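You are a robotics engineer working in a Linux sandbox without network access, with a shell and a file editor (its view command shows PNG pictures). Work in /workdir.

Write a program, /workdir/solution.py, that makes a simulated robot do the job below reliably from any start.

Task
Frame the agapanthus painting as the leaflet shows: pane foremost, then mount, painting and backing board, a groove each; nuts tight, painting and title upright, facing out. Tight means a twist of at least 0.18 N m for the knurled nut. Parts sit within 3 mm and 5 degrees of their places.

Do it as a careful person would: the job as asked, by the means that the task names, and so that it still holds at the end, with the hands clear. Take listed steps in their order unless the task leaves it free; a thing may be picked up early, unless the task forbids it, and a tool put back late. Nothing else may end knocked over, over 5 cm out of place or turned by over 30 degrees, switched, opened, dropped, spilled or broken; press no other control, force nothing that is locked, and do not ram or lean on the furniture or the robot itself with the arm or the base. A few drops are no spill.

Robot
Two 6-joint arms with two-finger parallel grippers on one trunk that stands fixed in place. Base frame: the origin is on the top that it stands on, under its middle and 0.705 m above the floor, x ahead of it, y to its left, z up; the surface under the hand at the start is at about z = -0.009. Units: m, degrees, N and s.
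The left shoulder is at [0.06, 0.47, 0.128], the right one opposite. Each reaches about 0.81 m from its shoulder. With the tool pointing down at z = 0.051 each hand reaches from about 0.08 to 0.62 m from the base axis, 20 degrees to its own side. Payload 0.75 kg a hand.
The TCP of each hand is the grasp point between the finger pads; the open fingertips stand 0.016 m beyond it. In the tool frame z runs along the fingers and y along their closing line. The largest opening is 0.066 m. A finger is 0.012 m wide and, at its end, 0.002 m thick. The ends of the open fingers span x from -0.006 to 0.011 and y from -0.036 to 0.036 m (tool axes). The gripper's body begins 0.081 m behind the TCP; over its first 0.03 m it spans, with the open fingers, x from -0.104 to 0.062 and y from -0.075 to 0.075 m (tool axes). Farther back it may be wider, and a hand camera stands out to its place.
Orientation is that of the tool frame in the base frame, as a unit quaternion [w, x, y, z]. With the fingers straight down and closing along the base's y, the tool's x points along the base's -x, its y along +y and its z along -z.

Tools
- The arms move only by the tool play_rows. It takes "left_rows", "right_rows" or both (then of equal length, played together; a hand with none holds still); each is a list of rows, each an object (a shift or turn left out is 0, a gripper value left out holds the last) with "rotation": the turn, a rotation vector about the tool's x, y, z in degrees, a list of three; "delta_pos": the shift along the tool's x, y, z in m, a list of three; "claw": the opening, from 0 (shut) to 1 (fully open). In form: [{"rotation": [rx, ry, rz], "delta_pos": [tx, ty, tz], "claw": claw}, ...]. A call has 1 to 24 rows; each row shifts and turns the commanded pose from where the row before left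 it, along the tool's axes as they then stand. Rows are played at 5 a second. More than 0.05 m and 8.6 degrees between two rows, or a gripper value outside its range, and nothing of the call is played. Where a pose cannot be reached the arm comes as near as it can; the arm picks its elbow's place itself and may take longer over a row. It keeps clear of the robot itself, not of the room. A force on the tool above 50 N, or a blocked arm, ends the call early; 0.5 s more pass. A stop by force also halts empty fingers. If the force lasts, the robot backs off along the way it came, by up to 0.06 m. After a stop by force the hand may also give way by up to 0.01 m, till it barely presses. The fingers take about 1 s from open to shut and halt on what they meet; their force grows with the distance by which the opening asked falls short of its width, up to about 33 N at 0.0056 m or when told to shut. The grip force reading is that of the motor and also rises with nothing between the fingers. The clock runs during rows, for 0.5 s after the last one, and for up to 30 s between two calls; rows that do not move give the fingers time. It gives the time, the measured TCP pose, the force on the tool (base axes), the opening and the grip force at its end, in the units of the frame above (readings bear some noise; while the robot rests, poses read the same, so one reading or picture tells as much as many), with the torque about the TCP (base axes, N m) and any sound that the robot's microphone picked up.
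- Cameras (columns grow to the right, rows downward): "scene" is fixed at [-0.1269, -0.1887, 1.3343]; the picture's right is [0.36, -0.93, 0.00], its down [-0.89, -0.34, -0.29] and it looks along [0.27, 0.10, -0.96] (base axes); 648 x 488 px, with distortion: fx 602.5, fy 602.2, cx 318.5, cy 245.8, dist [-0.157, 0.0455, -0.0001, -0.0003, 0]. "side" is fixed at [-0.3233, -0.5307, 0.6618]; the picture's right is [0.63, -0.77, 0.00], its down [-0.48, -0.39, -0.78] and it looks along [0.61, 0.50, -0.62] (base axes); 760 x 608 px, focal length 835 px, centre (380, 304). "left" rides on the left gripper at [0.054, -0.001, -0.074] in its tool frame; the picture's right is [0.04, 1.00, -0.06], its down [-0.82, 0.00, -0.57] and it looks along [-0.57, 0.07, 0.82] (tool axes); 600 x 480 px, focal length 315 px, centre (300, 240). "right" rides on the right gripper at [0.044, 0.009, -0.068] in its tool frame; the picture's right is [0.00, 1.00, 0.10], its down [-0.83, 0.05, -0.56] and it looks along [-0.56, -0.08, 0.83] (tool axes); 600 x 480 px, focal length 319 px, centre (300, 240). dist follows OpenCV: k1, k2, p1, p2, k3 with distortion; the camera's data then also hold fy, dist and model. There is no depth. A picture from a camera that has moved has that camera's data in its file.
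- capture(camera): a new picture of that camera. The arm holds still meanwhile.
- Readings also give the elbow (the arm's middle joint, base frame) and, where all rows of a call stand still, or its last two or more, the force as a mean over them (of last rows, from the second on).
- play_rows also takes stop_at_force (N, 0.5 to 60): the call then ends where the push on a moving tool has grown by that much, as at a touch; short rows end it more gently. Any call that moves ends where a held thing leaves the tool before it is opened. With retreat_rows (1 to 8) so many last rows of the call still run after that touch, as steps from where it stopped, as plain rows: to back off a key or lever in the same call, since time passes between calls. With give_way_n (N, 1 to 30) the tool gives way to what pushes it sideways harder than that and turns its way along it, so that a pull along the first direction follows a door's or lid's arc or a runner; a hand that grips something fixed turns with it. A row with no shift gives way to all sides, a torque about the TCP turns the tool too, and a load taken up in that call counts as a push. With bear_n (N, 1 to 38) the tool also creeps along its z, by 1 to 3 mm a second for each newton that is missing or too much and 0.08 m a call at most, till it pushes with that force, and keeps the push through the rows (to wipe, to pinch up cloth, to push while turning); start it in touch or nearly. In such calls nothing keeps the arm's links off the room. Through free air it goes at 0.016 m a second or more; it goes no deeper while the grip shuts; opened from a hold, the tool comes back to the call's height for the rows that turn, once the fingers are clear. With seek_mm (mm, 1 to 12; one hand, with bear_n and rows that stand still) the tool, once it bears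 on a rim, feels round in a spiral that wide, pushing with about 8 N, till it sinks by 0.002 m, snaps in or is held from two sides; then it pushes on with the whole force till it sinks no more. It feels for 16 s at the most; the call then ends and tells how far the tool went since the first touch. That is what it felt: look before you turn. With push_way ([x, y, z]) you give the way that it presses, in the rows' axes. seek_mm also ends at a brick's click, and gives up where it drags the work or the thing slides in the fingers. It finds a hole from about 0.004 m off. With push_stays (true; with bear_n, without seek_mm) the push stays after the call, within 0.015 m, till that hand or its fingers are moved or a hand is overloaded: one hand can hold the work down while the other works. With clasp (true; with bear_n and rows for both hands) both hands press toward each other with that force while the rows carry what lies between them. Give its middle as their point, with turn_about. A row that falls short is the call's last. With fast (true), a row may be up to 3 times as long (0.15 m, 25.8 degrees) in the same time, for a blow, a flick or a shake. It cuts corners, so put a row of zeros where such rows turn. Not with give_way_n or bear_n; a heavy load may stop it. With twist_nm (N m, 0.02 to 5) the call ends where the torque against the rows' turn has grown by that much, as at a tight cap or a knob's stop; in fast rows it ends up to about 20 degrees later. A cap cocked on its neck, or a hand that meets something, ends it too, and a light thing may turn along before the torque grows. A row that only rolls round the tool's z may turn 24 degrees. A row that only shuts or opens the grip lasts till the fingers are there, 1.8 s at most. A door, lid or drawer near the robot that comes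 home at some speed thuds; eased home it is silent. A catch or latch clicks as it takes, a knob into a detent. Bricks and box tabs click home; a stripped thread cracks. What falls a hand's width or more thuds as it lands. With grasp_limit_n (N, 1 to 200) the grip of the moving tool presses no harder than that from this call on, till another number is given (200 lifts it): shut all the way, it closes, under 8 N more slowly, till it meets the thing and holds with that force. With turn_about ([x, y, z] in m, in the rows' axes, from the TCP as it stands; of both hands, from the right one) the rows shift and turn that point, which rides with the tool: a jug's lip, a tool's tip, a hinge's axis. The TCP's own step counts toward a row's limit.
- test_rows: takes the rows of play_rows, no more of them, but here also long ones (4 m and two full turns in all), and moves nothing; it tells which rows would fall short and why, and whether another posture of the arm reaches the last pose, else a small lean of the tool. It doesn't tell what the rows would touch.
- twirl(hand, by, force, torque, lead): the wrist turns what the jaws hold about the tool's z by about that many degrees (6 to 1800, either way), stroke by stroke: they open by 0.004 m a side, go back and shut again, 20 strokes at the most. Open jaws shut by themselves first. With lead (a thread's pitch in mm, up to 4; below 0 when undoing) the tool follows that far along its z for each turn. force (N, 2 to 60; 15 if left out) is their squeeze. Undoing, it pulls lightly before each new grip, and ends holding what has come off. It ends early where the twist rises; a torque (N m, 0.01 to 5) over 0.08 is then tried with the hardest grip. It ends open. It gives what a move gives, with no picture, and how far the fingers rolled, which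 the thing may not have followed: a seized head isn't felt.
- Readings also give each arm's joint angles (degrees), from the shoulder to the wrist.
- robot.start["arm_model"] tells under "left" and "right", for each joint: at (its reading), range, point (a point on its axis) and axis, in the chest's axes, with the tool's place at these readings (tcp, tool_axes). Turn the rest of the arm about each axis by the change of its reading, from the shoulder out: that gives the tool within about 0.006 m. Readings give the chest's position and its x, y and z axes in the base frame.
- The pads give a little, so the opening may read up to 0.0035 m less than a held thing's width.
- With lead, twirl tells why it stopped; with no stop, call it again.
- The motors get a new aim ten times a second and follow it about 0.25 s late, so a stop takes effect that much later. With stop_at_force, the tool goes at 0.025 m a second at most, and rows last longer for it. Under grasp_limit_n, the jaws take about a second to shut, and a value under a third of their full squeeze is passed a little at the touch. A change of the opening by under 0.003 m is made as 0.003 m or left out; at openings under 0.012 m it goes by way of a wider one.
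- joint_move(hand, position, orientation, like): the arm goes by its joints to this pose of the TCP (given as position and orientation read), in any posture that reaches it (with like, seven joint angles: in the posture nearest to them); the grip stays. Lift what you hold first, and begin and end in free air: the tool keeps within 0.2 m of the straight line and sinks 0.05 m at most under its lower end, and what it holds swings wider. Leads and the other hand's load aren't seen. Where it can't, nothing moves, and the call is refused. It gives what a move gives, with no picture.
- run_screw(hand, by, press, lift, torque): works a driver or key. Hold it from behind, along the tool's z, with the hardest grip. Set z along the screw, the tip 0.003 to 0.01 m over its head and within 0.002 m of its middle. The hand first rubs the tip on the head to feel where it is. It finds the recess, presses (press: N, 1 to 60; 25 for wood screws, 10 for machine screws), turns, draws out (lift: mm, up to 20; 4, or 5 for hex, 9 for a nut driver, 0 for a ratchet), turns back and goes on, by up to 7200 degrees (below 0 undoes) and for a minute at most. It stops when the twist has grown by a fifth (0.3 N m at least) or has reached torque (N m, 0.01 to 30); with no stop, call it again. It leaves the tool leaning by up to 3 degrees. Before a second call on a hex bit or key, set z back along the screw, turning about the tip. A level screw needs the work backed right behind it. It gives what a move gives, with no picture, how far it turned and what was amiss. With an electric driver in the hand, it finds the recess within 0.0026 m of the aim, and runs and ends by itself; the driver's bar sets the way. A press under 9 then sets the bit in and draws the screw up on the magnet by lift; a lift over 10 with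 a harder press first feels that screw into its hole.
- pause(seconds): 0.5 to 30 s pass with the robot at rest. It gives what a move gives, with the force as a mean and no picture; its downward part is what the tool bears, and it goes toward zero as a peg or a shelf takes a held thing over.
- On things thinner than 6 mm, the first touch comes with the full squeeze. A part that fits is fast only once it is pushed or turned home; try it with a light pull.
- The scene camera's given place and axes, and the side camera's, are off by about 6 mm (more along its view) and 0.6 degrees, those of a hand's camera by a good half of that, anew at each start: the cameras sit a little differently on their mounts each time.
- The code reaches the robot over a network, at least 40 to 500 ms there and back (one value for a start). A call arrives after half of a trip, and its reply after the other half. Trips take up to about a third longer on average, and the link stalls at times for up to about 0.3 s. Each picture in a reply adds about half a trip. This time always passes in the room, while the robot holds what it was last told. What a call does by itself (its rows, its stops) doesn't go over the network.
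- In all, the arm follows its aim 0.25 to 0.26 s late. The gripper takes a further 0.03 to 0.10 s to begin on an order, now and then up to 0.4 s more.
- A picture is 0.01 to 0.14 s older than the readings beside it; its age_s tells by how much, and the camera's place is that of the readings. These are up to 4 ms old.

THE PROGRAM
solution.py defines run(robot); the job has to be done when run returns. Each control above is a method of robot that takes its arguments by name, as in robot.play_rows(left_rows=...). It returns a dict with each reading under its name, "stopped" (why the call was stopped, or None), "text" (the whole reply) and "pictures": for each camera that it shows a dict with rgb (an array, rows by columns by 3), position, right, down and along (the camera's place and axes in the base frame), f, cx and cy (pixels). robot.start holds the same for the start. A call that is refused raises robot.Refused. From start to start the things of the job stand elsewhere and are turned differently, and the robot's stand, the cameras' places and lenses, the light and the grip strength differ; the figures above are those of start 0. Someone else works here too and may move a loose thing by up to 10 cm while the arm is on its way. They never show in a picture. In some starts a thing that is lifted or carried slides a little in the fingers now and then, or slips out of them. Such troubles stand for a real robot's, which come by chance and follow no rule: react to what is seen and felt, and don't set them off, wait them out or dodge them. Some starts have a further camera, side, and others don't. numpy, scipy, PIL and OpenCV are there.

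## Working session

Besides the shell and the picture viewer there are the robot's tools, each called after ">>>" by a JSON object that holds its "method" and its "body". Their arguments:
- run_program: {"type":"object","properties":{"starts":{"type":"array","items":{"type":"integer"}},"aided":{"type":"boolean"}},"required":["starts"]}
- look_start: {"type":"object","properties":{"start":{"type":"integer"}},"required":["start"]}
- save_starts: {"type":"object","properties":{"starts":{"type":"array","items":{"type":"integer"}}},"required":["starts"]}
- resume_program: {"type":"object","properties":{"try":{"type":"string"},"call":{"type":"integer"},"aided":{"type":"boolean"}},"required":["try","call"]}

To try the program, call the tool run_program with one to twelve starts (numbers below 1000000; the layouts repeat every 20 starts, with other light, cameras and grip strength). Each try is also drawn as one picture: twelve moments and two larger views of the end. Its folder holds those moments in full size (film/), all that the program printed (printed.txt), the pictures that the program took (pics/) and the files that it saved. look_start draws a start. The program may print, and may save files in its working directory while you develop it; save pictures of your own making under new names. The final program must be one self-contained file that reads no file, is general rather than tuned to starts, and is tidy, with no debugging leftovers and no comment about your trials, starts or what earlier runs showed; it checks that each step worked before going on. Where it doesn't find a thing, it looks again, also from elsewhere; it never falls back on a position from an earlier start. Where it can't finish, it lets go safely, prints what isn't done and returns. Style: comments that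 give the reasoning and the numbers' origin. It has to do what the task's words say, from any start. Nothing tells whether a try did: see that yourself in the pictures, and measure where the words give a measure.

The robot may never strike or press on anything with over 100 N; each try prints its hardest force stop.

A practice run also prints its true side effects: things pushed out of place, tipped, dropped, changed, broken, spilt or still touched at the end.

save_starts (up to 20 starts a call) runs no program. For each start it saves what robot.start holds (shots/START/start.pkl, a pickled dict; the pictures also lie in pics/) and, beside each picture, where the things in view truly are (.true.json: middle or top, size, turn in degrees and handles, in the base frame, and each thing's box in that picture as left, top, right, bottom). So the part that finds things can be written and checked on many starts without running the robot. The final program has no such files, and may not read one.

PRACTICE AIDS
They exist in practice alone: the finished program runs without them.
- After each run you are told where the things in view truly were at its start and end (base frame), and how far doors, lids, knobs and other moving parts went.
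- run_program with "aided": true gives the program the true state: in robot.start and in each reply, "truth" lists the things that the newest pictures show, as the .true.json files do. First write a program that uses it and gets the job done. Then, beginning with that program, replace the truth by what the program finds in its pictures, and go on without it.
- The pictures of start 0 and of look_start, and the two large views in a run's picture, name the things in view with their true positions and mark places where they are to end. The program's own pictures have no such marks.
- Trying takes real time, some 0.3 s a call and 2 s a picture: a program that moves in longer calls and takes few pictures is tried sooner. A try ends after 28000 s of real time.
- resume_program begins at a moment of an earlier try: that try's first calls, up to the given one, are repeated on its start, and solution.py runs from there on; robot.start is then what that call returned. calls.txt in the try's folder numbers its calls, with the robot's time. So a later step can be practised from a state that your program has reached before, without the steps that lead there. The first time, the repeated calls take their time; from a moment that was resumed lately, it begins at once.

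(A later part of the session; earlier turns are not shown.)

```bash
cd /workdir && wc -l src/*.py && ls dev runs | tail -80
```

```text
   186 src/a_geo.py
   152 src/b_parts.py
   137 src/c_estimate.py
   312 src/d_vision.py
   331 src/e_arm.py
    92 src/f_find.py
   204 src/g_bench.py
   135 src/h_survey.py
   277 src/i_plan.py
   368 src/j_handle.py
    89 src/k_job.py
  2283 total
t_job.py
t_leaf.py
t_nut.py
t_park.py
t_rest.py
t_slow.py
t_survey.py
t_x.py
tn.py
tr.py
world.py

runs:
002_start0
003_start0
003_start1
004_start0
005_start0
006_start0
006_start1
006_start16
006_start7
007_start9
008_start21
008_start22
008_start24
008_start25
008_start26
008_start27
008_start31
008_start33
008_start35
008_start36
008_start37
008_start39
009_start20
009_start22
009_start24
009_start25
009_start28
009_start39
010_start29
011_start29
012_start29
013_start29
013_start32
013_start34
014_start29
015_start29
015_start30
015_start32
016_start29
016_start32
016_start34
017_start34
018_start34
019_start34
020_start34
021_start34
022_start34
023_start34
024_start34
025_start34
026_start34
027_start41
027_start45
027_start48
027_start49
028_start48
029_start48
032_start140
032_start141
032_start142
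032_start143
032_start144
032_start145
032_start146
032_start147
032_start148
032_start150
```

```bash
cd /workdir && cat src/j_handle.py src/k_job.py
```

```text
# ------------------------------------------------------------------------------- handling

HOVER = 3.0                 # mm over the mouth, while aiming
# How a part may shift when the fingers shut, or slide later: mostly along the pads.
IN_GRIP = spread((2, 0.5, 2.5), (0.8, 3.5, 0.8))


class Transfer:
    """Carries out a plan: takes the thing, brings it over its seat and puts it in."""

    def __init__(self, plan):
        self.arm, self.thing, self.seat = plan.arm, plan.thing, plan.seat
        self.hold, self.grasp, self.bench = plan.hold, plan.grasp, plan.arm.bench
        self.ends = np.outer((-1, 1), (self.hold.reach, 0, 0)) * MM     # they meet the mouth first
        self.watch = None

    def run(self):
        if self.thing.parent is not self.arm:
            self.take()
        check_frame(self.bench)
        self.bench.go(self.arm, self.posture(self.seat.clear))
        try:
            self.approach()
            if self.seat.mouth:
                self.enter()
                self.lower()
            else:
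                self.set_down()
        except Trouble:
            self.arm.rise(self.way_out())
            raise
        self.release()

    def way_out(self):
        """How far the part has to rise to be clear of what it stands in."""
        if self.thing.parent is None:
            return LIFT * MM
        top = self.seat.pose(self.seat.clear)[Z, 3]
        return max(top - carry(self.thing.pose(), self.ends)[:, Z].min(), MM)

    # Taking.

    def grasping(self, height):
        """The tool's pose so high over the grasp. A leaning plate is gripped upright."""
        pose, tip = self.thing.pose(), carry(self.grasp, FINGERTIP * UP)
        lean = carry(pose, tip) - carry(upright(pose), tip)
        return shift(*lean + height * MM * UP) @ upright(pose) @ self.grasp

    def take(self):
        arm, thing = self.arm, self.thing
        lift = self.way_out() if thing.parent is self.bench.frame else LIFT * MM
        self.bench.go(arm, arm.joints(self.grasping(LIFT)), self.hold.opening)
        self.bench.look(arm.side)
        try:
            # At 22 mm the fingertips are about level with the thing's top: the last look.
            arm.glide(self.grasping(22))
            arm.settle(self.grasping(22), spread(1.5, 1.5))
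            if not self.bench.look(arm.side).confirms(thing):
                thing.parent = None
                raise Trouble(f'the {thing.name} is not seen where it was')
            if norm((self.grasping(22) - arm.pose())[:2, 3]) > 6 * MM:
                raise Trouble(f'the {thing.name} is seen beside the fingers')
            arm.glide(self.grasping(1.5), 6 * MM)
            arm.settle(self.grasping(0), spread(1, 1), tries=12)
            arm.grip(0)
            self.check_grip()
            thing.put(arm, IN_GRIP, pivot=self.grasp)
        finally:
            arm.rise(lift)
        self.check_grip()

    def check_grip(self):
        arm, opening = self.arm, self.arm.opening
        if not arm.holds(self.hold.width):
            self.thing.parent = None
            arm.grip(self.hold.opening)
            raise Trouble(f'the fingers stood {opening / MM:.1f} mm apart, '
                          f'which is not the width of the {self.thing.name}')

    # Aiming.

    def posture(self, height):
        return self.seat.posture(self.arm, inv(self.thing.on_parent()), height)

    def offsets(self, x=None):
        """Where the part's two ends are, from where they enter the mouth."""
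        relative = inv(self.seat.pose(self.seat.mouth, x)) @ self.thing.pose(x)
        return carry(relative, self.ends) - self.ends

    def height(self):
        """Over the mouth, in the mm of the parts' tables."""
        return self.offsets()[:, Z].mean() / self.bench.estimate.size()[Z] / MM

    def doubt(self):
        return norm(self.bench.estimate.slopes(lambda x: self.offsets(x)[..., :2])[1], axis=1).max()

    def measure(self, doubt=0.5 * MM):
        """Look with both hands' cameras until the part's place against its seat is sure."""
        self.thing.loosen(IN_GRIP / 5)
        for _ in range(4):
            self.check_grip()
            look = self.bench.look(*SIDE)
            if look.confirms(self.thing, 0.7) and (
                    not self.seat.mouth or look.confirms(self.seat.stand) and self.doubt() < doubt):
                return
            self.watch.move()
        raise Trouble(f'the {self.thing.name} cannot be made out over its place')

    def hover(self, height, slack=1.0):
        in_hand = self.thing.on_parent()
        goal = self.arm.pose_at(self.posture(self.seat.mouth + height)) @ in_hand
        self.arm.settle(goal, slack * self.hold.tolerance, in_hand)

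    def nod(self, height):
        """Move by the shoulder alone to so many mm over the mouth; gives the height reached."""
        rise = (height - self.height()) * MM
        rises = np.linspace(0, rise, 2 + int(abs(rise) / (8 * MM)))[1:]
        self.arm.follow(raised(self.arm.q, self.thing.pose()[:3, 3], self.arm.side, rises), False)
        return self.height()

    def approach(self):
        """Bring the idle hand's camera near, out of the part's way, and come down to the seat."""
        arm, seat = self.arm, self.seat
        swept = [arm.balls(self.posture(height)) for height in np.linspace(0, seat.clear, 6)]
        half = self.thing.shape.high[Z] / 2 / MM
        points = [carry(seat.pose(seat.mouth + height), self.ends) for height in (0, half)]
        self.watch = Watch(self.bench.other(arm), np.vstack(points), keep_clear=swept,
                           face=seat.pose()[:3, Y] if self.hold.reach else None)
        self.watch.move()
        self.measure(1.5 * MM)
        if Plan(self.bench, self.thing, [seat]).ease < -0.2:
            raise Trouble(f'the {self.thing.name} sits too far askew in the fingers')
        self.hover(seat.clear - seat.mouth, 6)
        self.nod(10)
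        self.hover(9, 2.5)

    def aim(self):
        self.hover(HOVER, 1.5)
        self.measure()
        self.hover(HOVER)

    # Putting.

    def enter(self):
        """Dip into the mouth. The joints stray by about half a millimetre on the way, so the part
        may come down on the rim instead; the soft arm then stays high, pressing a few newtons."""
        for attempt in range(12):
            if attempt % 3 == 2:
                self.watch.move()
            self.aim()
            height = self.nod(-5)
            if -3 < height < -1:
                height = self.nod(-7)
            if height < -3:
                self.nod(-9)
                self.measure(MM)
                offsets = self.offsets()
                if offsets[:, Z].max() < -3 * MM and np.abs(offsets[:, :2]).max() < 3 * MM:
                    return
            self.nod(HOVER + 1)
            self.thing.loosen(IN_GRIP / 2)
        raise Trouble(f'the {self.thing.name} does not go in')

    def lower(self):
        """Go down as far as the part goes easily; a last 15 mm it may slide by itself."""
        arm, seat = self.arm, self.seat
        for enough in (3, 4, 15):
            if self.height() < seat.let_go - seat.mouth + enough:
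                return
            arm.glide(seat.pose(seat.let_go) @ inv(self.thing.on_parent()), 6 * MM, learn=False)
            self.check_grip()
            self.thing.loosen(IN_GRIP / 5)
            self.bench.look(*SIDE)
        raise Trouble(f'the {self.thing.name} sticks on its way down')

    def set_down(self):
        self.aim()
        self.nod(-1.5)

    def release(self):
        arm, thing, seat = self.arm, self.thing, self.seat
        arm.grip(self.hold.width + 14 * MM)
        seat.receive(thing)
        arm.rise(LIFT * MM)
        looks = itertools.chain([self.bench.look(*SIDE)], self.watch.looks(3))
        if not any(look.confirms(thing) for look in looks):
            thing.parent = None
            raise Trouble(f'the {thing.name} is not seen where it was let go')


# The twist is read from the wrist's motor, with some 0.02 N m of noise; the task asks for 0.18.
# From about 0.4 N m on, the frame itself would turn on the table.
TIGHT = 0.25
SNUG = 0.09                 # a nut that runs free shows no twist at all
PITCH = 1.0                 # mm, that of a 6 mm stud


class Screwing:
    """Runs a nut down its stud by strokes of the wrist, with the hand plumb, and tightens it."""

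    def __init__(self, bench, nut, seat):
        self.bench, self.nut, self.hold = bench, nut, HOLDS[nut.name]
        self.seat = Seat(bench.frame, (*seat.point[:2], POST_TOP + RAIL_TOP),
                         slack=spread((0.2, 0.2, 3), 0.3))
        strokes = {arm: self.stroke_of(arm) for arm in bench.arms.values()}
        self.arm, self.stroke = max(strokes.items(), key=lambda item: len(item[1]))
        self.posture = None         # the one that has the hand's axis on the stud
        self.idle_twists = []       # read on free turns forward: the wrist's own friction
        thread = (STUD_TOP - POST_TOP - RAIL_TOP) * bench.estimate.size()[Z] - LEAD_IN
        self.free_run = (thread / PITCH - 0.3) * 360 * DEG

    def plumb(self, yaw, height=0):
        """7 mm over the rail, the fingertips pass over it even if the arm sinks a little, and
        the pads are on the nut all its way down."""
        return shift(*self.seat.pose(7 + height)[:3, 3] + FINGERTIP * UP) @ pointing_down(yaw)

    def stroke_of(self, arm):
        """The longest run of postures over the nut, 10 degrees of roll apart, that are clear."""
        q = arm.joints(np.array([self.plumb(0, height) for height in (NUT_LIFT + 2, 0)]))
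        q = np.tile(q, (31, 1, 1))
        q[..., 5] = np.arange(-150, 151, 10)[:, None] * DEG
        clear = ease(arm, q, self.hold.opening, self.bench.room(without=[self.nut])) > 0.1
        runs = [list(run) for good, run in itertools.groupby(range(31), clear.item) if good]
        return q[max(runs, key=len, default=[]), 0]

    def run(self):
        arm = self.arm
        if len(self.stroke) < 10:
            raise Trouble(f'no hand can turn the {self.nut.name} there')
        first, last = self.stroke[[0, -1], 5]
        # Pictures from two ends of a half turn tell where the wrist's axis truly is.
        self.bench.go(arm, self.stroke[:19][-1], self.hold.opening)
        self.bench.look(arm.side)
        arm.roll(first)
        self.bench.look(arm.side)
        try:
            arm.glide(self.plumb(heading(arm.pose()), 2), 6 * MM)
            for _ in range(12 * 36 // len(self.stroke)):    # twice the turns that it should take
                if self.run_down(first, last) and self.tighten(first):
                    break
            else:
                raise Trouble(f'the {self.nut.name} does not come tight')
        finally:
            self.let_go()
            arm.rise(NUT_LIFT * MM)
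        self.check_seating()

    def let_go(self):
        """The frame slides more easily than the arm gives way, so it has followed the hand."""
        self.arm.grip(self.hold.opening)
        self.bench.frame.loosen(NUDGED / 2)

    def take_hold(self, angle):
        """Grip the nut anew at this roll."""
        arm = self.arm
        self.let_go()
        arm.regain_command()
        arm.roll(angle - 5 * DEG, self.posture)
        self.seat.receive(self.nut)
        if not self.bench.look(arm.side).confirms(self.bench.frame):
            raise Trouble('the frame is not seen where it was')
        arm.settle(self.plumb(heading(arm.pose())), spread((0.6, 0.6, 1.1), (1, 1, 20)), tries=16)
        self.posture = arm.q
        arm.roll(angle)
        self.idle_twists.append(arm.twist)
        arm.grip(0)
        self.check_hold()

    def check_hold(self):
        if not self.arm.holds(self.hold.width):
            raise Trouble(f'the {self.nut.name} is not felt between the fingers')

    def run_down(self, first, last):
        """One stroke; tells whether the nut has come snug. The frame would turn before the
        robot's own stop on twist acts, so the last turn is made in steps, feeling after each."""
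        arm, nut = self.arm, self.nut
        self.take_hold(first)
        while arm.q[5] < last - 3 * DEG:
            step = min(max(self.free_run - nut.turned, 12 * DEG), 100 * DEG, last - arm.q[5])
            self.turn(step)
            if self.twist() > SNUG:
                return True
            self.idle_twists.append(arm.twist)
        return False

    def turn(self, angle):
        arm = self.arm
        if angle > 2 * DEG:
            stopped = arm.roll(arm.q[5] + angle, self.posture)
        else:       # from the last command, so that the wrist stays wound up
            stopped = arm.send([arm.command + angle * np.eye(6)[5]])
        self.nut.turned += angle
        self.check_hold()
        if stopped:
            raise Trouble(f'the turn of the {self.nut.name} was stopped: {stopped}')

    def twist(self):
        return self.arm.twist - np.median(self.idle_twists)

    def tighten(self, angle):
        """Wind the soft wrist up in small steps, until two readings in a row are high enough.
        The pads may creep round the nut at first, so they take hold anew every 14 degrees.
        Gives False if the nut turns out to run free still."""
        arm = self.arm
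        for _ in range(6):
            self.take_hold(angle)
            twists = [0]
            while arm.command[5] < angle + 14 * DEG or twists[-1] > TIGHT:
                self.turn(np.interp(twists[-1], (SNUG, TIGHT + SNUG), (2, 0.3)) * DEG)
                twists.append(self.twist())
                if min(twists[-2:]) > TIGHT:
                    return True
            if np.mean(twists[-4:]) < SNUG / 2:
                break
            angle = arm.q[5]
        return False

    def check_seating(self):
        """A nut that binds on its way down would feel tight as well."""
        watch = Watch(self.arm, [self.seat.pose(NUT_TOP + 2)[:3, 3]])
        for _ in range(2):
            self.nut.put(self.bench.frame, self.seat.slack / 2, lambda x: self.seat.pose(0, x))
            if any([look.confirms(self.nut) for look in watch.looks(2)]) and self.seat.holds(self.nut):
                return
        raise Trouble(f'the {self.nut.name} feels tight, but is not seen down on the rail')


def drag_frame(arm, grasp, poses):
    """Draw the frame through these poses by one post."""
    bench, frame, hold = arm.bench, arm.bench.frame, HOLDS['frame']
    off = shift(z=-POST_LIFT * MM)
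    bench.park(bench.other(arm))
    bench.go(arm, arm.joints(poses[0] @ grasp @ off), hold.opening)
    seen = bench.look(arm.side).confirms(frame)
    if not seen or norm((frame.pose() @ grasp - poses[0] @ grasp)[:3, 3]) > 10 * MM:
        raise Trouble('the frame is not seen where it was')
    try:
        arm.glide(upright(frame.pose()) @ grasp)
        arm.settle(upright(frame.pose()) @ grasp, spread(1.5, 1), tries=5)
        arm.grip(0)
        if not arm.holds(hold.width):
            raise Trouble('the post is not felt between the fingers')
        # Against the frame's friction the soft arm trails by some 13 mm and 3 degrees. So it is
        # led by what it was last seen to trail, in the table's plane.
        lead = np.zeros(6)
        for pose in [*poses[1:], poses[-1], poses[-1]]:
            stopped = arm.glide(pose @ from_vector(lead) @ grasp, 6 * MM, learn=False)
            trail = to_vector(inv(arm.pose() @ inv(grasp)) @ pose) * [1, 1, 0, 0, 0, 1]
            lead = np.clip(lead + 0.6 * trail, -spread(20, 6), spread(20, 6))
            table_seat(bench, arm.pose() @ inv(grasp)).receive(frame)
            if stopped:
                raise Trouble(f'the frame does not slide: {stopped}')
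    finally:
        arm.follow(arm.q, learn=False)      # unwind, or the hand would spring aside as it opens
        arm.grip(hold.opening)
        arm.glide(arm.pose() @ off)
    bench.look(arm.side)


def check_frame(bench):
    """Someone may have moved the frame, which no arm is to run into."""
    look = bench.look('scene')
    if look.fits[bench.frame] is not None and not look.confirms(bench.frame):
        if not bench.find_near(bench.frame, look):
            bench.frame.parent = None
        raise Trouble('the frame is not seen where it was')


# ------------------------------------------------------------------------------------ job

class Job:
    """Fits the parts one by one. Each step is chosen afresh from what is known, so after any
    trouble the work simply goes on from where things now are."""

    def __init__(self, robot):
        self.bench = Bench(robot)
        self.fitted = {}        # for each part that is done, its seat

    def run(self):
        bench, things = self.bench, self.bench.things
        survey(bench)
        for name in SHEETS + ('rail',):
            self.fit(things[name])
        for nut, end in self.nuts_and_studs():
            self.fit(nut, end)
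        self.fit(things['title'])

    def nuts_and_studs(self):
        """Each nut with the stud that it gets to best. The handier nut goes first, as the frame
        may have to be drawn aside for the other."""
        bench = self.bench
        nuts = sorted((bench.things[name] for name in NUTS),
                      key=lambda nut: -ease_of_taking(bench, nut).max())
        return max((list(zip(nuts, ends)) for ends in ((1, -1), (-1, 1))), key=lambda pairs: sum(
            max(Plan(bench, nut, frame_seats(bench.frame, nut.name, end)).ease, 0)
            for nut, end in pairs))

    def fit(self, thing, end=0):
        seats = frame_seats(self.bench.frame, thing.name, end)
        for attempt in range(10):
            try:
                self.step(thing, seats, EASY if attempt == 0 else WORKABLE + 0.1)
            except Trouble as trouble:
                print(f'{thing.name}: {trouble}')
                thing.troubles += 1
            if thing in self.fitted:
                return
        raise Trouble(f'the {thing.name} could not be fitted')

    def step(self, thing, seats, wanted_ease):
        """Do the next thing that brings this part nearer to being done."""
        bench = self.bench
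        if bench.frame.parent is None:
            search(bench, [bench.frame])
        if thing.parent is None:
            recover(bench, thing, seats)
        held, in_frame = isinstance(thing.parent, Arm), thing.parent is bench.frame
        seat = min(seats, key=lambda seat: seat.miss(thing))
        if thing.shape is not NUT and seat.holds(thing):
            self.fitted[thing] = seat
            return
        for arm in bench.arms.values():
            if not arm.load():
                bench.park(arm)
        check_frame(bench)
        cramped = not held and outlook(bench, thing, seats) < wanted_ease
        drag = cramped and drag_plan(bench, thing, seats)
        if drag:
            drag_frame(*drag)
        elif in_frame and thing.shape is NUT:
            screwing = Screwing(bench, thing, seat)
            screwing.run()
            self.fitted[thing] = screwing.seat
        else:
            Transfer(transfer_plan(bench, thing, seats)).run()

    def leave(self):
        """Put back what is still held, and take the hands away."""
        for arm in self.bench.arms.values():
            try:
                self.bench.park(arm)
            except Trouble as trouble:
                print(trouble)


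def run(robot):
    job = Job(robot)
    try:
        job.run()
    except Trouble as trouble:
        print(f'Stopped: {trouble}')
    job.leave()
    undone = [name for name in SHEETS + ('rail',) + NUTS + ('title',)
              if job.bench.things[name] not in job.fitted]
    print('Not done: ' + ', '.join(undone) if undone else 'The painting is framed.')
```

```bash
cd /workdir && cat src/c_estimate.py src/g_bench.py src/h_survey.py
```

```text
# ------------------------------------------------------------------------------- estimate

def spread(shifts_mm, turns_deg):
    """Standard deviations for a pose; one number stands for all three axes."""
    return np.r_[np.broadcast_to(shifts_mm, 3) * MM, np.broadcast_to(turns_deg, 3) * DEG]


class Estimate:
    """An extended Kalman filter. Its models are functions of the state that take whole
    arrays of states, so one call gives all the derivatives."""

    PROBE = 1e-3            # standard deviations, for the derivatives

    def __init__(self):
        self.x, self.cov = np.zeros(0), np.zeros((0, 0))
        self.size_slot = self.unknowns([0.05, 0.08])

    def unknowns(self, deviations):
        slot = slice(len(self.x), len(self.x) + len(deviations))
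        self.x = np.pad(self.x, (0, len(deviations)))
        self.cov = np.pad(self.cov, (0, len(deviations)))
        self.cov[slot, slot] = np.diag(np.square(deviations))
        return slot

    def size(self, x=None):
        """The kit's scale along X, Y and Z."""
        return 1 + (self.x if x is None else x)[..., self.size_slot][..., [0, 0, 1]]

    def scaled(self, point_mm, x=None):
        """The shift to a point of the parts' tables, at the kit's true size."""
        point = self.size(x) * point_mm * MM
        return from_vector(np.concatenate([point, 0 * point], -1))

    def snapshot(self):
        return self.x.copy(), self.cov.copy()

    def restore(self, snapshot):
        self.x, self.cov = snapshot[0].copy(), snapshot[1].copy()

    def slopes(self, model):
        """A square root of the covariance, and the model's change along each of its columns."""
        values, vectors = np.linalg.eigh(self.cov)
        root = vectors * np.sqrt(np.maximum(values, 0))
        outputs = model(self.x + self.PROBE * np.vstack([0 * self.x, root.T]))
        return root, (outputs[1:] - outputs[0]).reshape(len(root), -1).T / self.PROBE

    def modes(self, model, count):
        """The ways of changing the state by one deviation that change the model most."""
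        root, slopes = self.slopes(model)
        ways = np.linalg.eigh(slopes.T @ slopes)[1][:, ::-1][:, :count]
        return root @ ways, slopes @ ways

    def absorb(self, modes, step, information):
        """Move by step along the modes, about which that much has been learnt."""
        unit = np.eye(len(step))
        self.x = self.x + modes @ step
        self.cov = self.cov - modes @ (unit - inv(unit + information)) @ modes.T

    def constrain(self, model, deviations):
        """Take in that the model's outputs are zero, within the given deviations."""
        modes, slopes = self.modes(lambda x: model(x) / deviations, len(deviations))
        information, step = slopes.T @ slopes, np.zeros(len(deviations))
        for _ in range(3):
            miss = slopes @ step - model(self.x + modes @ step) / deviations
            step = np.linalg.solve(np.eye(len(step)) + information, slopes.T @ miss)
        self.absorb(modes, step, information)

    def fade(self, slot, kept, deviations):
        """Let these unknowns drift back toward their first spread; kept is the share that stays."""
        self.x[slot] *= kept
        self.cov[slot] *= kept
        self.cov[:, slot] *= kept
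        self.cov[slot, slot] += (1 - kept ** 2) * np.diag(np.square(deviations))


class Body:
    """Anything with an uncertain pose. It rides on its parent: the table, a part or a hand."""

    def __init__(self, estimate, parent=None, base=None, deviations=(0,) * 6):
        self.estimate, self.parent = estimate, parent
        self.base = np.eye(4) if base is None else base
        self.slot, self.slack, self.pivot = estimate.unknowns(deviations), deviations, np.eye(4)

    def on_parent(self, x=None):
        return self.base @ from_vector((self.estimate.x if x is None else x)[..., self.slot])

    def pose(self, x=None):
        return self.parent.pose(x) @ self.on_parent(x) if self.parent else self.on_parent(x)

    def put(self, parent, slack, where=None, pivot=np.eye(4)):
        """Ride on parent from now on, at where(state) or else where the body is now.

        slack tells how far it may be off that place, and how far it may slip later on.
        """
        estimate, where = self.estimate, where or self.pose

        def relative(x):
            return inv(parent.pose(x)) @ where(x)

        base = relative(estimate.x)
        root, slopes = estimate.slopes(lambda x: to_vector(inv(base) @ relative(x)))
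        root[self.slot] = slopes
        estimate.x[self.slot], estimate.cov = 0, root @ root.T
        self.parent, self.base, self.slack, self.pivot = parent, base, slack, pivot
        self.loosen(slack)

    def loosen(self, deviations):
        """Allow for a chance move along and about the axes of the body's pivot."""
        axes = self.pivot[:3, :3]
        lever = np.kron(np.eye(2), axes)
        lever[:3, 3:] = np.cross(self.pivot[:3, 3], axes.T).T
        self.estimate.cov[self.slot, self.slot] += lever @ np.diag(np.square(deviations)) @ lever.T


class Thing(Body):
    """A part of the kit, or a stand. It has no parent while its place is not known."""

    def __init__(self, estimate, name):
        super().__init__(estimate)
        self.name, self.shape = name, SHAPES[name]
        self.home = None        # the slot where a plate last stood
        self.turned = 0.0       # how far it has been screwed on
        self.troubles = 0       # how many steps with it have gone wrong

    def stretched(self, x=None):
        """Takes the points of its shape to the base frame."""
        size = self.estimate.size(x)
        return self.pose(x) * np.concatenate([size, np.ones_like(size[..., :1])], -1)[..., None, :]

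    def at(self, *point_mm, x=None):
        """The pose, with this thing's axes, of a point of the parts' tables."""
        return self.pose(x) @ self.estimate.scaled(point_mm, x)

    def middle(self):
        return carry(self.stretched(), (self.shape.low + self.shape.high) / 2)


# ---------------------------------------------------------------------------------- bench

# The robot's own stand, as (middle, half size): the mast's foot, the mast, and under each arm
# a plate and a turret, the latter with the 35 mm by which the robot itself keeps off it.
FIXTURES = [((0, 0, 0.04), (0.056, 0.056, 0.065)), ((-0.1, 0, 0.4), (0.125, 0.03, 0.3))]
FIXTURES += [((0, y, 0), (0.16, 0.11, 0.012)) for y in both(0.47)]
FIXTURES += [((0, y, 0.06), (0.15, 0.09, 0.08)) for y in both(0.47)]
# The arms stay over the table: beyond its far edge and its ends stand a wall and furniture.
FIXTURES += [((0.95, 0, 0.5), (0.2, 1, 0.5)), ((0.3, 0.93, 0.3), (1, 0.2, 0.3)),
             ((0.3, -0.93, 0.3), (1, 0.2, 0.3))]
NUDGED = spread((5, 5, 0.05), (0.02, 0.02, 3))      # a loose thing that may have been touched
IN_SLOT = spread((1.5, 0.8, 0.3), (3, 0.1, 0.4))    # a plate leans in its slot either way
STOCK = {'left rack': [('pane', -RACK_SLOT_Y), ('painting', RACK_SLOT_Y)],
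         'right rack': [('mount', -RACK_SLOT_Y), ('backing board', RACK_SLOT_Y)],
         'holder': [('title', 0)]}


class Bench:
    """The robot, its cameras and all that is known of the things before it."""

    def __init__(self, robot):
        self.robot, self.estimate = robot, Estimate()
        self.table = Body(self.estimate, None, shift(z=-0.005), spread((0, 0, 6), 0))
        self.things = {name: Thing(self.estimate, name) for name in SHAPES}
        self.frame = self.things['frame']
        self.arms = {side: Arm(self, side) for side in SIDE}
        self.cameras = {side: arm.camera for side, arm in self.arms.items()}
        self.cameras['scene'] = Body(self.estimate, None,
                                     camera_pose(robot.start['pictures']['scene']),
                                     spread((5, 5, 12), 0.5))
        self.leaflet = None     # the pose of its lower edge

    def call(self, control, **arguments):
        reply = getattr(self.robot, control)(**arguments)
        for arm in self.arms.values():
            arm.read(reply)
        return reply

    def other(self, arm):
        return next(other for other in self.arms.values() if other is not arm)

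    def riders(self, body):
        return [thing for thing in self.things.values() if thing.parent is body]

    def known(self):
        def placed(body):
            return placed(body.parent) if isinstance(body, Thing) else body is not None

        return [thing for thing in self.things.values() if placed(thing)]

    def boxes(self, without=()):
        """(pose, half size) of the leaflet and of all known things."""
        boxes = []
        if self.leaflet is not None:    # up to 0.47 m wide and 0.29 m high, leaning some 20 degrees
            boxes.append((self.leaflet @ turn(X, -17 * DEG) @ shift(0, 0.09, 0.1), (0.25, 0.1, 0.21)))
        for thing in self.known():
            if thing not in without:
                pose = thing.pose()
                boxes += [(pose @ shift(*(low + high) / 2), (high - low) / 2)
                          for low, high in thing.shape.boxes * self.estimate.size()]
        return boxes

    def room(self, arm=None, without=()):
        """What stands in the way; for a given arm, the other arm too."""
        boxes = [(shift(*middle), half) for middle, half in FIXTURES]
        boxes += self.boxes([*without, arm and arm.load()])
        if not all(self.things[name].parent for name in ('frame',) + RACKS):
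            boxes.append((shift(0.35, 0, 0), (0.3, 0.36, 0.175)))   # a tall thing may be anywhere
        if self.leaflet is None:
            far = max([0.38] + [thing.middle()[X] for thing in self.known()]) + 0.08
            boxes.append((shift(far) @ turn(Y, 17 * DEG) @ shift(0.1, 0, 0.1), (0.1, 0.6, 0.21)))
        return Room(boxes, [self.other(arm).balls()] if arm else [], self.table.pose()[Z, 3])

    # Going places.

    def park(self, arm):
        """Draw the arm in beside the work, out of the scene camera's and the other arm's way."""
        q = np.array([25 * SIDE[arm.side], -32, 105, 0, 95, 0]) * DEG
        if np.abs(arm.q - q).max() > 4 * DEG:
            arm.travel(q)

    def go(self, arm, q, opening=None):
        """Travel to a posture; the other arm makes way if it has to."""
        other = self.other(arm)
        if arm.gap(q, Room([], [other.balls()], -1)) < TRAVEL_GAP or arm.route(q) is None:
            self.park(other)
        arm.travel(q, opening)

    def viewpoints(self, arm, target, distances, room):
        """Clear postures in which the hand's camera has target above its fingers, and the
        camera's pose in each."""
        random, count = np.random.default_rng(0), 6000
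        tools = (pointing_down(random.uniform(-180, 180, count) * DEG,
                               random.uniform(-50, 95, count) * DEG)
                 @ turn(X, random.normal(0, 20 * DEG, count)))
        ahead = np.geomspace(*distances, count)[:, None, None] * [0, -0.2, 0.98]
        tools[:, :3, 3] = target - carry(tools @ arm.camera.on_parent(), ahead)[:, 0]
        postures = arm.joints(tools)
        postures = postures[joint_room(postures) > 3 * DEG]
        postures = postures[arm.gap(postures, room) > TRAVEL_GAP + 3 * arm.doubt()]
        return postures, arm.pose_at(postures) @ arm.camera.on_parent()

    def go_to_any(self, arm, postures, costs):
        """Travel to the cheapest of these postures that can be got to; gives its index or None."""
        for index in np.argsort(costs)[:15:3]:
            if np.isfinite(costs[index]) and arm.route(postures[index]) is not None:
                arm.travel(postures[index], None if arm.load() else MAX_OPENING)
                return index
        return None

    # Looking.

    def picture(self, camera):
        data = self.robot.capture(camera=camera)['pictures'][camera]
        balls = [arm.balls(on_tool=hand_balls(arm.opening)) for arm in self.arms.values()]
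        return Picture(data, self.cameras[camera], [np.concatenate(part) for part in zip(*balls)])

    def look(self, *cameras):
        """Take pictures and fit all known things to them."""
        look, known = Look(self.estimate, [self.picture(name) for name in cameras]), self.known()
        look.align([thing for thing in known
                    if not thing.shape.clear and not isinstance(thing.parent, Arm)], known)
        for thing in sorted(known, key=lambda thing: (
                thing.parent is not self.table, thing.shape.clear,
                -sum(marks.count for marks in look.marks([thing], ())))):
            look.follow(thing, known)
        return look

    def stand_at(self, thing, picture, pose):
        """Put a thing on the table where a top view of this picture has it."""
        thing.put(self.table, NUDGED, lambda x: self.table.pose(x) @ inv(self.table.pose()) @ pose)
        thing.loosen(spread((40, 40, 0), (0, 0, 5)))
        ends = np.array([[thing.shape.low[X], 0, 0.016], [thing.shape.high[X], 0, 0.016]])
        seen = carry(picture.view(thing), ends)

        def moved(x):
            pixels = picture.project(carry(picture.view(thing, x), ends)) - picture.project(seen)
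            return pixels.reshape(x.shape[:-1] + (4,))

        doubt = 4 * MM + 0.05 * thing.shape.high[X]
        self.estimate.constrain(moved, np.full(4, doubt * picture.focal[X] / seen[:, Z].mean()))
        # A stand comes with its plates; which sheet is which is told later, from nearby.
        for name, y in STOCK.get(thing.name, ()):
            stand_seat(thing, y).receive(self.things[name])

    def slot_darkness(self, picture, y):
        """How much darker than its banks the frame's base is where the title's slot would be."""
        points = np.stack(np.meshgrid(np.linspace(-22, 22, 12), y + np.array([-7, -1, 0, 1, 7]),
                                      BASE_TOP), -1)[:, :, 0] * MM
        colours, seen = picture.colours(carry(self.frame.stretched(), points))
        eye = inv(picture.view(self.frame))[:3, 3]
        if seen.mean() < 0.8 or ray_hits(eye, points[2], self.frame.shape.boxes).any():
            return 0.15         # halfway between a plain base and a slot
        grey = np.median(colours.mean(2), axis=1) + 1
        return 1 - grey[1:4].min() / grey[[0, 4]].min()

    def find_near(self, thing, look):
        """Search for a large thing within some 10 cm of where it was."""
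        before, base = self.estimate.snapshot(), thing.base
        for angle in (0, 20 * DEG, -20 * DEG):
            thing.base = base @ turn(Z, angle)
            thing.loosen(spread((45, 45, 0), (0, 0, 10)))
            if look.fit(thing, self.known(), 0.7):
                thing.put(self.table, NUDGED)
                return True
            self.estimate.restore(before)
        thing.base = base
        return False

    def find(self, thing, look):
        """Search a whole picture for a thing that stands on the table."""
        picture = look.picture
        riders = self.riders(thing)
        was, thing.parent = heading(thing.pose()), None
        candidates, room = TopView(self, picture).candidates(thing), Room(self.boxes(), [], -1)
        before = self.estimate.snapshot()

        def attempt(pose):
            self.estimate.restore(before)
            self.stand_at(thing, picture, pose)
            look.fit(thing, self.known())
            stands_free = room.gaps(thing.middle()[None], 0.8 * thing.shape.high[Y])[0] > 0
            return stands_free * (look.fits[thing] or 0)

        qualities = []
        for pose in candidates:
            qualities.append(attempt(pose))
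            if qualities[-1] > 0.8:
                break
        if max(qualities, default=0) < GOOD_FIT:
            self.estimate.restore(before)
            thing.parent = None
            return False
        pose = candidates[np.argmax(qualities)]
        attempt(pose)
        # The title's slot tells the frame's front. Once parts are in it, they may hide the slot.
        if thing is self.frame and (
                abs(wrap(heading(pose) - was)) > np.pi / 2 if riders else
                self.slot_darkness(picture, -TITLE_Y) > self.slot_darkness(picture, TITLE_Y)):
            attempt(pose @ turn(Z, np.pi))
        thing.loosen(NUDGED / 2)
        return True


# --------------------------------------------------------------------------------- survey

class Watch:
    """An arm that looks at some points, each time from where that tells most that is new."""

    def __init__(self, arm, points, distances=(0.13, 0.38), keep_clear=(), face=None):
        self.arm, self.points, self.distances = arm, np.array(points), distances
        self.face = face                        # the normal of a plate, not to be seen edge on
        self.keep_clear = list(keep_clear)      # balls: where the other arm is going to be
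        self.information = np.tile(np.eye(3) / (2 * MM) ** 2, (len(self.points), 1, 1))

    def move(self):
        """Go to the next viewpoint; tells whether there was one."""
        arm, room = self.arm, self.arm.bench.room(self.arm)
        scene = Room(arm.bench.boxes([arm.bench.other(arm).load()]), list(room.balls), room.floor)
        room.balls += self.keep_clear
        postures, cameras = arm.bench.viewpoints(arm, self.points.mean(0), self.distances, room)
        if not len(postures):
            return False
        nearest = norm(cameras[:, :3, 3] - self.points[0], axis=1).argsort()[:500]
        postures, cameras = postures[nearest], cameras[nearest]
        seen = carry(inv(cameras), self.points)
        right, down = seen[..., X] / seen[..., Z], seen[..., Y] / seen[..., Z]
        # The picture is free above the fingers, and between them.
        shown = (np.abs(right) < 0.8) & (np.abs(down + 0.15) < 0.45) & (seen[..., Z] > 0.06)
        shown &= (down < -0.15) | (np.abs(right) < 0.22)
        shown &= ~np.array([scene.hides(camera[:3, 3], self.points) for camera in cameras])
        rays = self.points - cameras[:, None, :3, 3]
        lengths = norm(rays, axis=2)[..., None, None]
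        if self.face is not None:
            shown &= np.abs(rays @ self.face) > 0.35 * norm(rays, axis=2)
        across = np.eye(3) - rays[..., None] * rays[..., None, :] / lengths ** 2
        totals = self.information + shown[..., None, None] * across / (lengths / 500) ** 2
        costs = np.sqrt(np.einsum('nkii,i->nk', inv(totals), [1, 1, 0.1])).mean(1) / MM
        costs += 0.04 * norm(postures - arm.q, axis=1)
        index = arm.bench.go_to_any(arm, postures, np.where(shown.any(1), costs, np.inf))
        if index is not None:
            self.information = totals[index]
        return index is not None

    def looks(self, count):
        """Looks from so many viewpoints, as far as there are any."""
        for _ in range(count):
            if not self.move():
                return
            yield self.arm.bench.look(self.arm.side)


def look_from(arm, way, point, distances):
    """A look at a point, as nearly as may be from that way; None if out of reach."""
    postures, cameras = arm.bench.viewpoints(arm, point, distances, arm.bench.room(arm))
    ways = cameras[:, :3, 3] - point
    costs = norm(ways / norm(ways, axis=1, keepdims=True) - np.divide(way, norm(way)), axis=1)
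    if arm.bench.go_to_any(arm, postures, costs + 0.02 * norm(postures - arm.q, axis=1)) is None:
        return None
    return arm.bench.look(arm.side)


def search(bench, things):
    """Find things on the table: by the scene camera, else by going over it with the hands'."""
    for arm in bench.arms.values():
        bench.park(arm)
    look = bench.look('scene')
    if bench.leaflet is None:
        bench.leaflet = TopView(bench, look.picture, 0).leaflet()
    missing = [thing for thing in things if not bench.find(thing, look)]
    for y, x, arm in itertools.product((0.25, 0.07), (0.33, 0.15, 0.48), bench.arms.values()):
        if missing and not arm.load():
            look = look_from(arm, UP, np.array([x, y * SIDE[arm.side], 0]), (0.28, 0.42))
            missing = [thing for thing in missing if not (look and bench.find(thing, look))]
            bench.park(arm)
    if missing:
        raise Trouble('not to be seen: ' + ', '.join(thing.name for thing in missing))


def recover(bench, thing, seats):
    """Find a lost part: it may have dropped into its seat or back into its stand, or lie about."""
    for seat in filter(None, (thing.home, seats[0])):
        seat.receive(thing)
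        arm = min(bench.arms.values(), key=lambda arm: norm(shoulder(arm.side) - thing.middle()))
        bench.park(bench.other(arm))
        top, face = thing.at(0, 0, thing.shape.high[Z] / MM + 2)[:3, 3], thing.pose()[:3, Y]
        looks = list(Watch(arm, [top], face=face).looks(2))
        if looks and all(look.confirms(thing, 0.75) for look in looks):
            return
        thing.parent = None
    if thing.name not in LOOSE:
        raise Trouble(f'the {thing.name} is neither in its stand nor in the frame')
    search(bench, [thing])


# How the sheets look against the table, as logarithms: blue over red, red over green (doubled)
# and brightness (a third, as it changes with the shade). The pane is nearly the table itself.
SHEET_LOOKS = {'mount': (0.8, -0.7, -0.33), 'backing board': (-0.33, 0.36, -0.2),
               'painting': (0.1, -0.06, 0.09), 'pane': (0.05, -0.14, -0.1)}


def face_colours(picture, plate, half_x, zs):
    """Logarithms of red, green and blue over a part of a plate's face, less the table's."""
    points = np.stack(np.meshgrid(np.linspace(-half_x, half_x, 60), 0, np.linspace(*zs, 15)), -1)
    colours, seen = picture.colours(carry(plate.stretched(), points.reshape(-1, 3) * MM))
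    table = np.median(picture.rgb[np.isinf(picture.robot_depth)], axis=0)
    return np.log((colours[seen] + 8) / (table + 8)).T


def tell_sheets_apart(bench):
    """Seen from over a rack's middle, neither of its sheets hides the other."""
    slots, looks = [], []
    for arm, name in zip(bench.arms.values(), RACKS):
        rack = bench.things[name]
        look = look_from(arm, UP, rack.middle(), (0.25, 0.32))
        for sheet, y in STOCK[name]:
            colours = look and face_colours(look.picture, bench.things[sheet], 72, (91, 102))
            if colours is None or not colours.size:
                raise Trouble(f'the sheets in the {name} cannot be seen')
            red, green, blue = colours
            slots.append(stand_seat(rack, y))
            looks.append(np.median([blue - red, 2 * (red - green), colours.mean(0) / 3], axis=1))
    order = min(itertools.permutations(SHEETS),
                key=lambda names: norm(np.subtract([SHEET_LOOKS[name] for name in names], looks)))
    for name, slot in zip(order, slots):
        slot.receive(bench.things[name])


def survey(bench):
    """Find all things, tell the sheets apart and learn the errors of both arms."""
    things = bench.things
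    search(bench, [things[name] for name in ('frame',) + RACKS + ('holder', 'rail') + NUTS])
    tell_sheets_apart(bench)
    for arm, rack in zip(bench.arms.values(), RACKS):
        bench.park(bench.other(arm))
        points = [things[rack].at(0, 0, RACK_TOP + 5), bench.frame.at(0, 0, POST_TOP)]
        list(Watch(arm, [point[:3, 3] for point in points], (0.22, 0.34)).looks(3))
```

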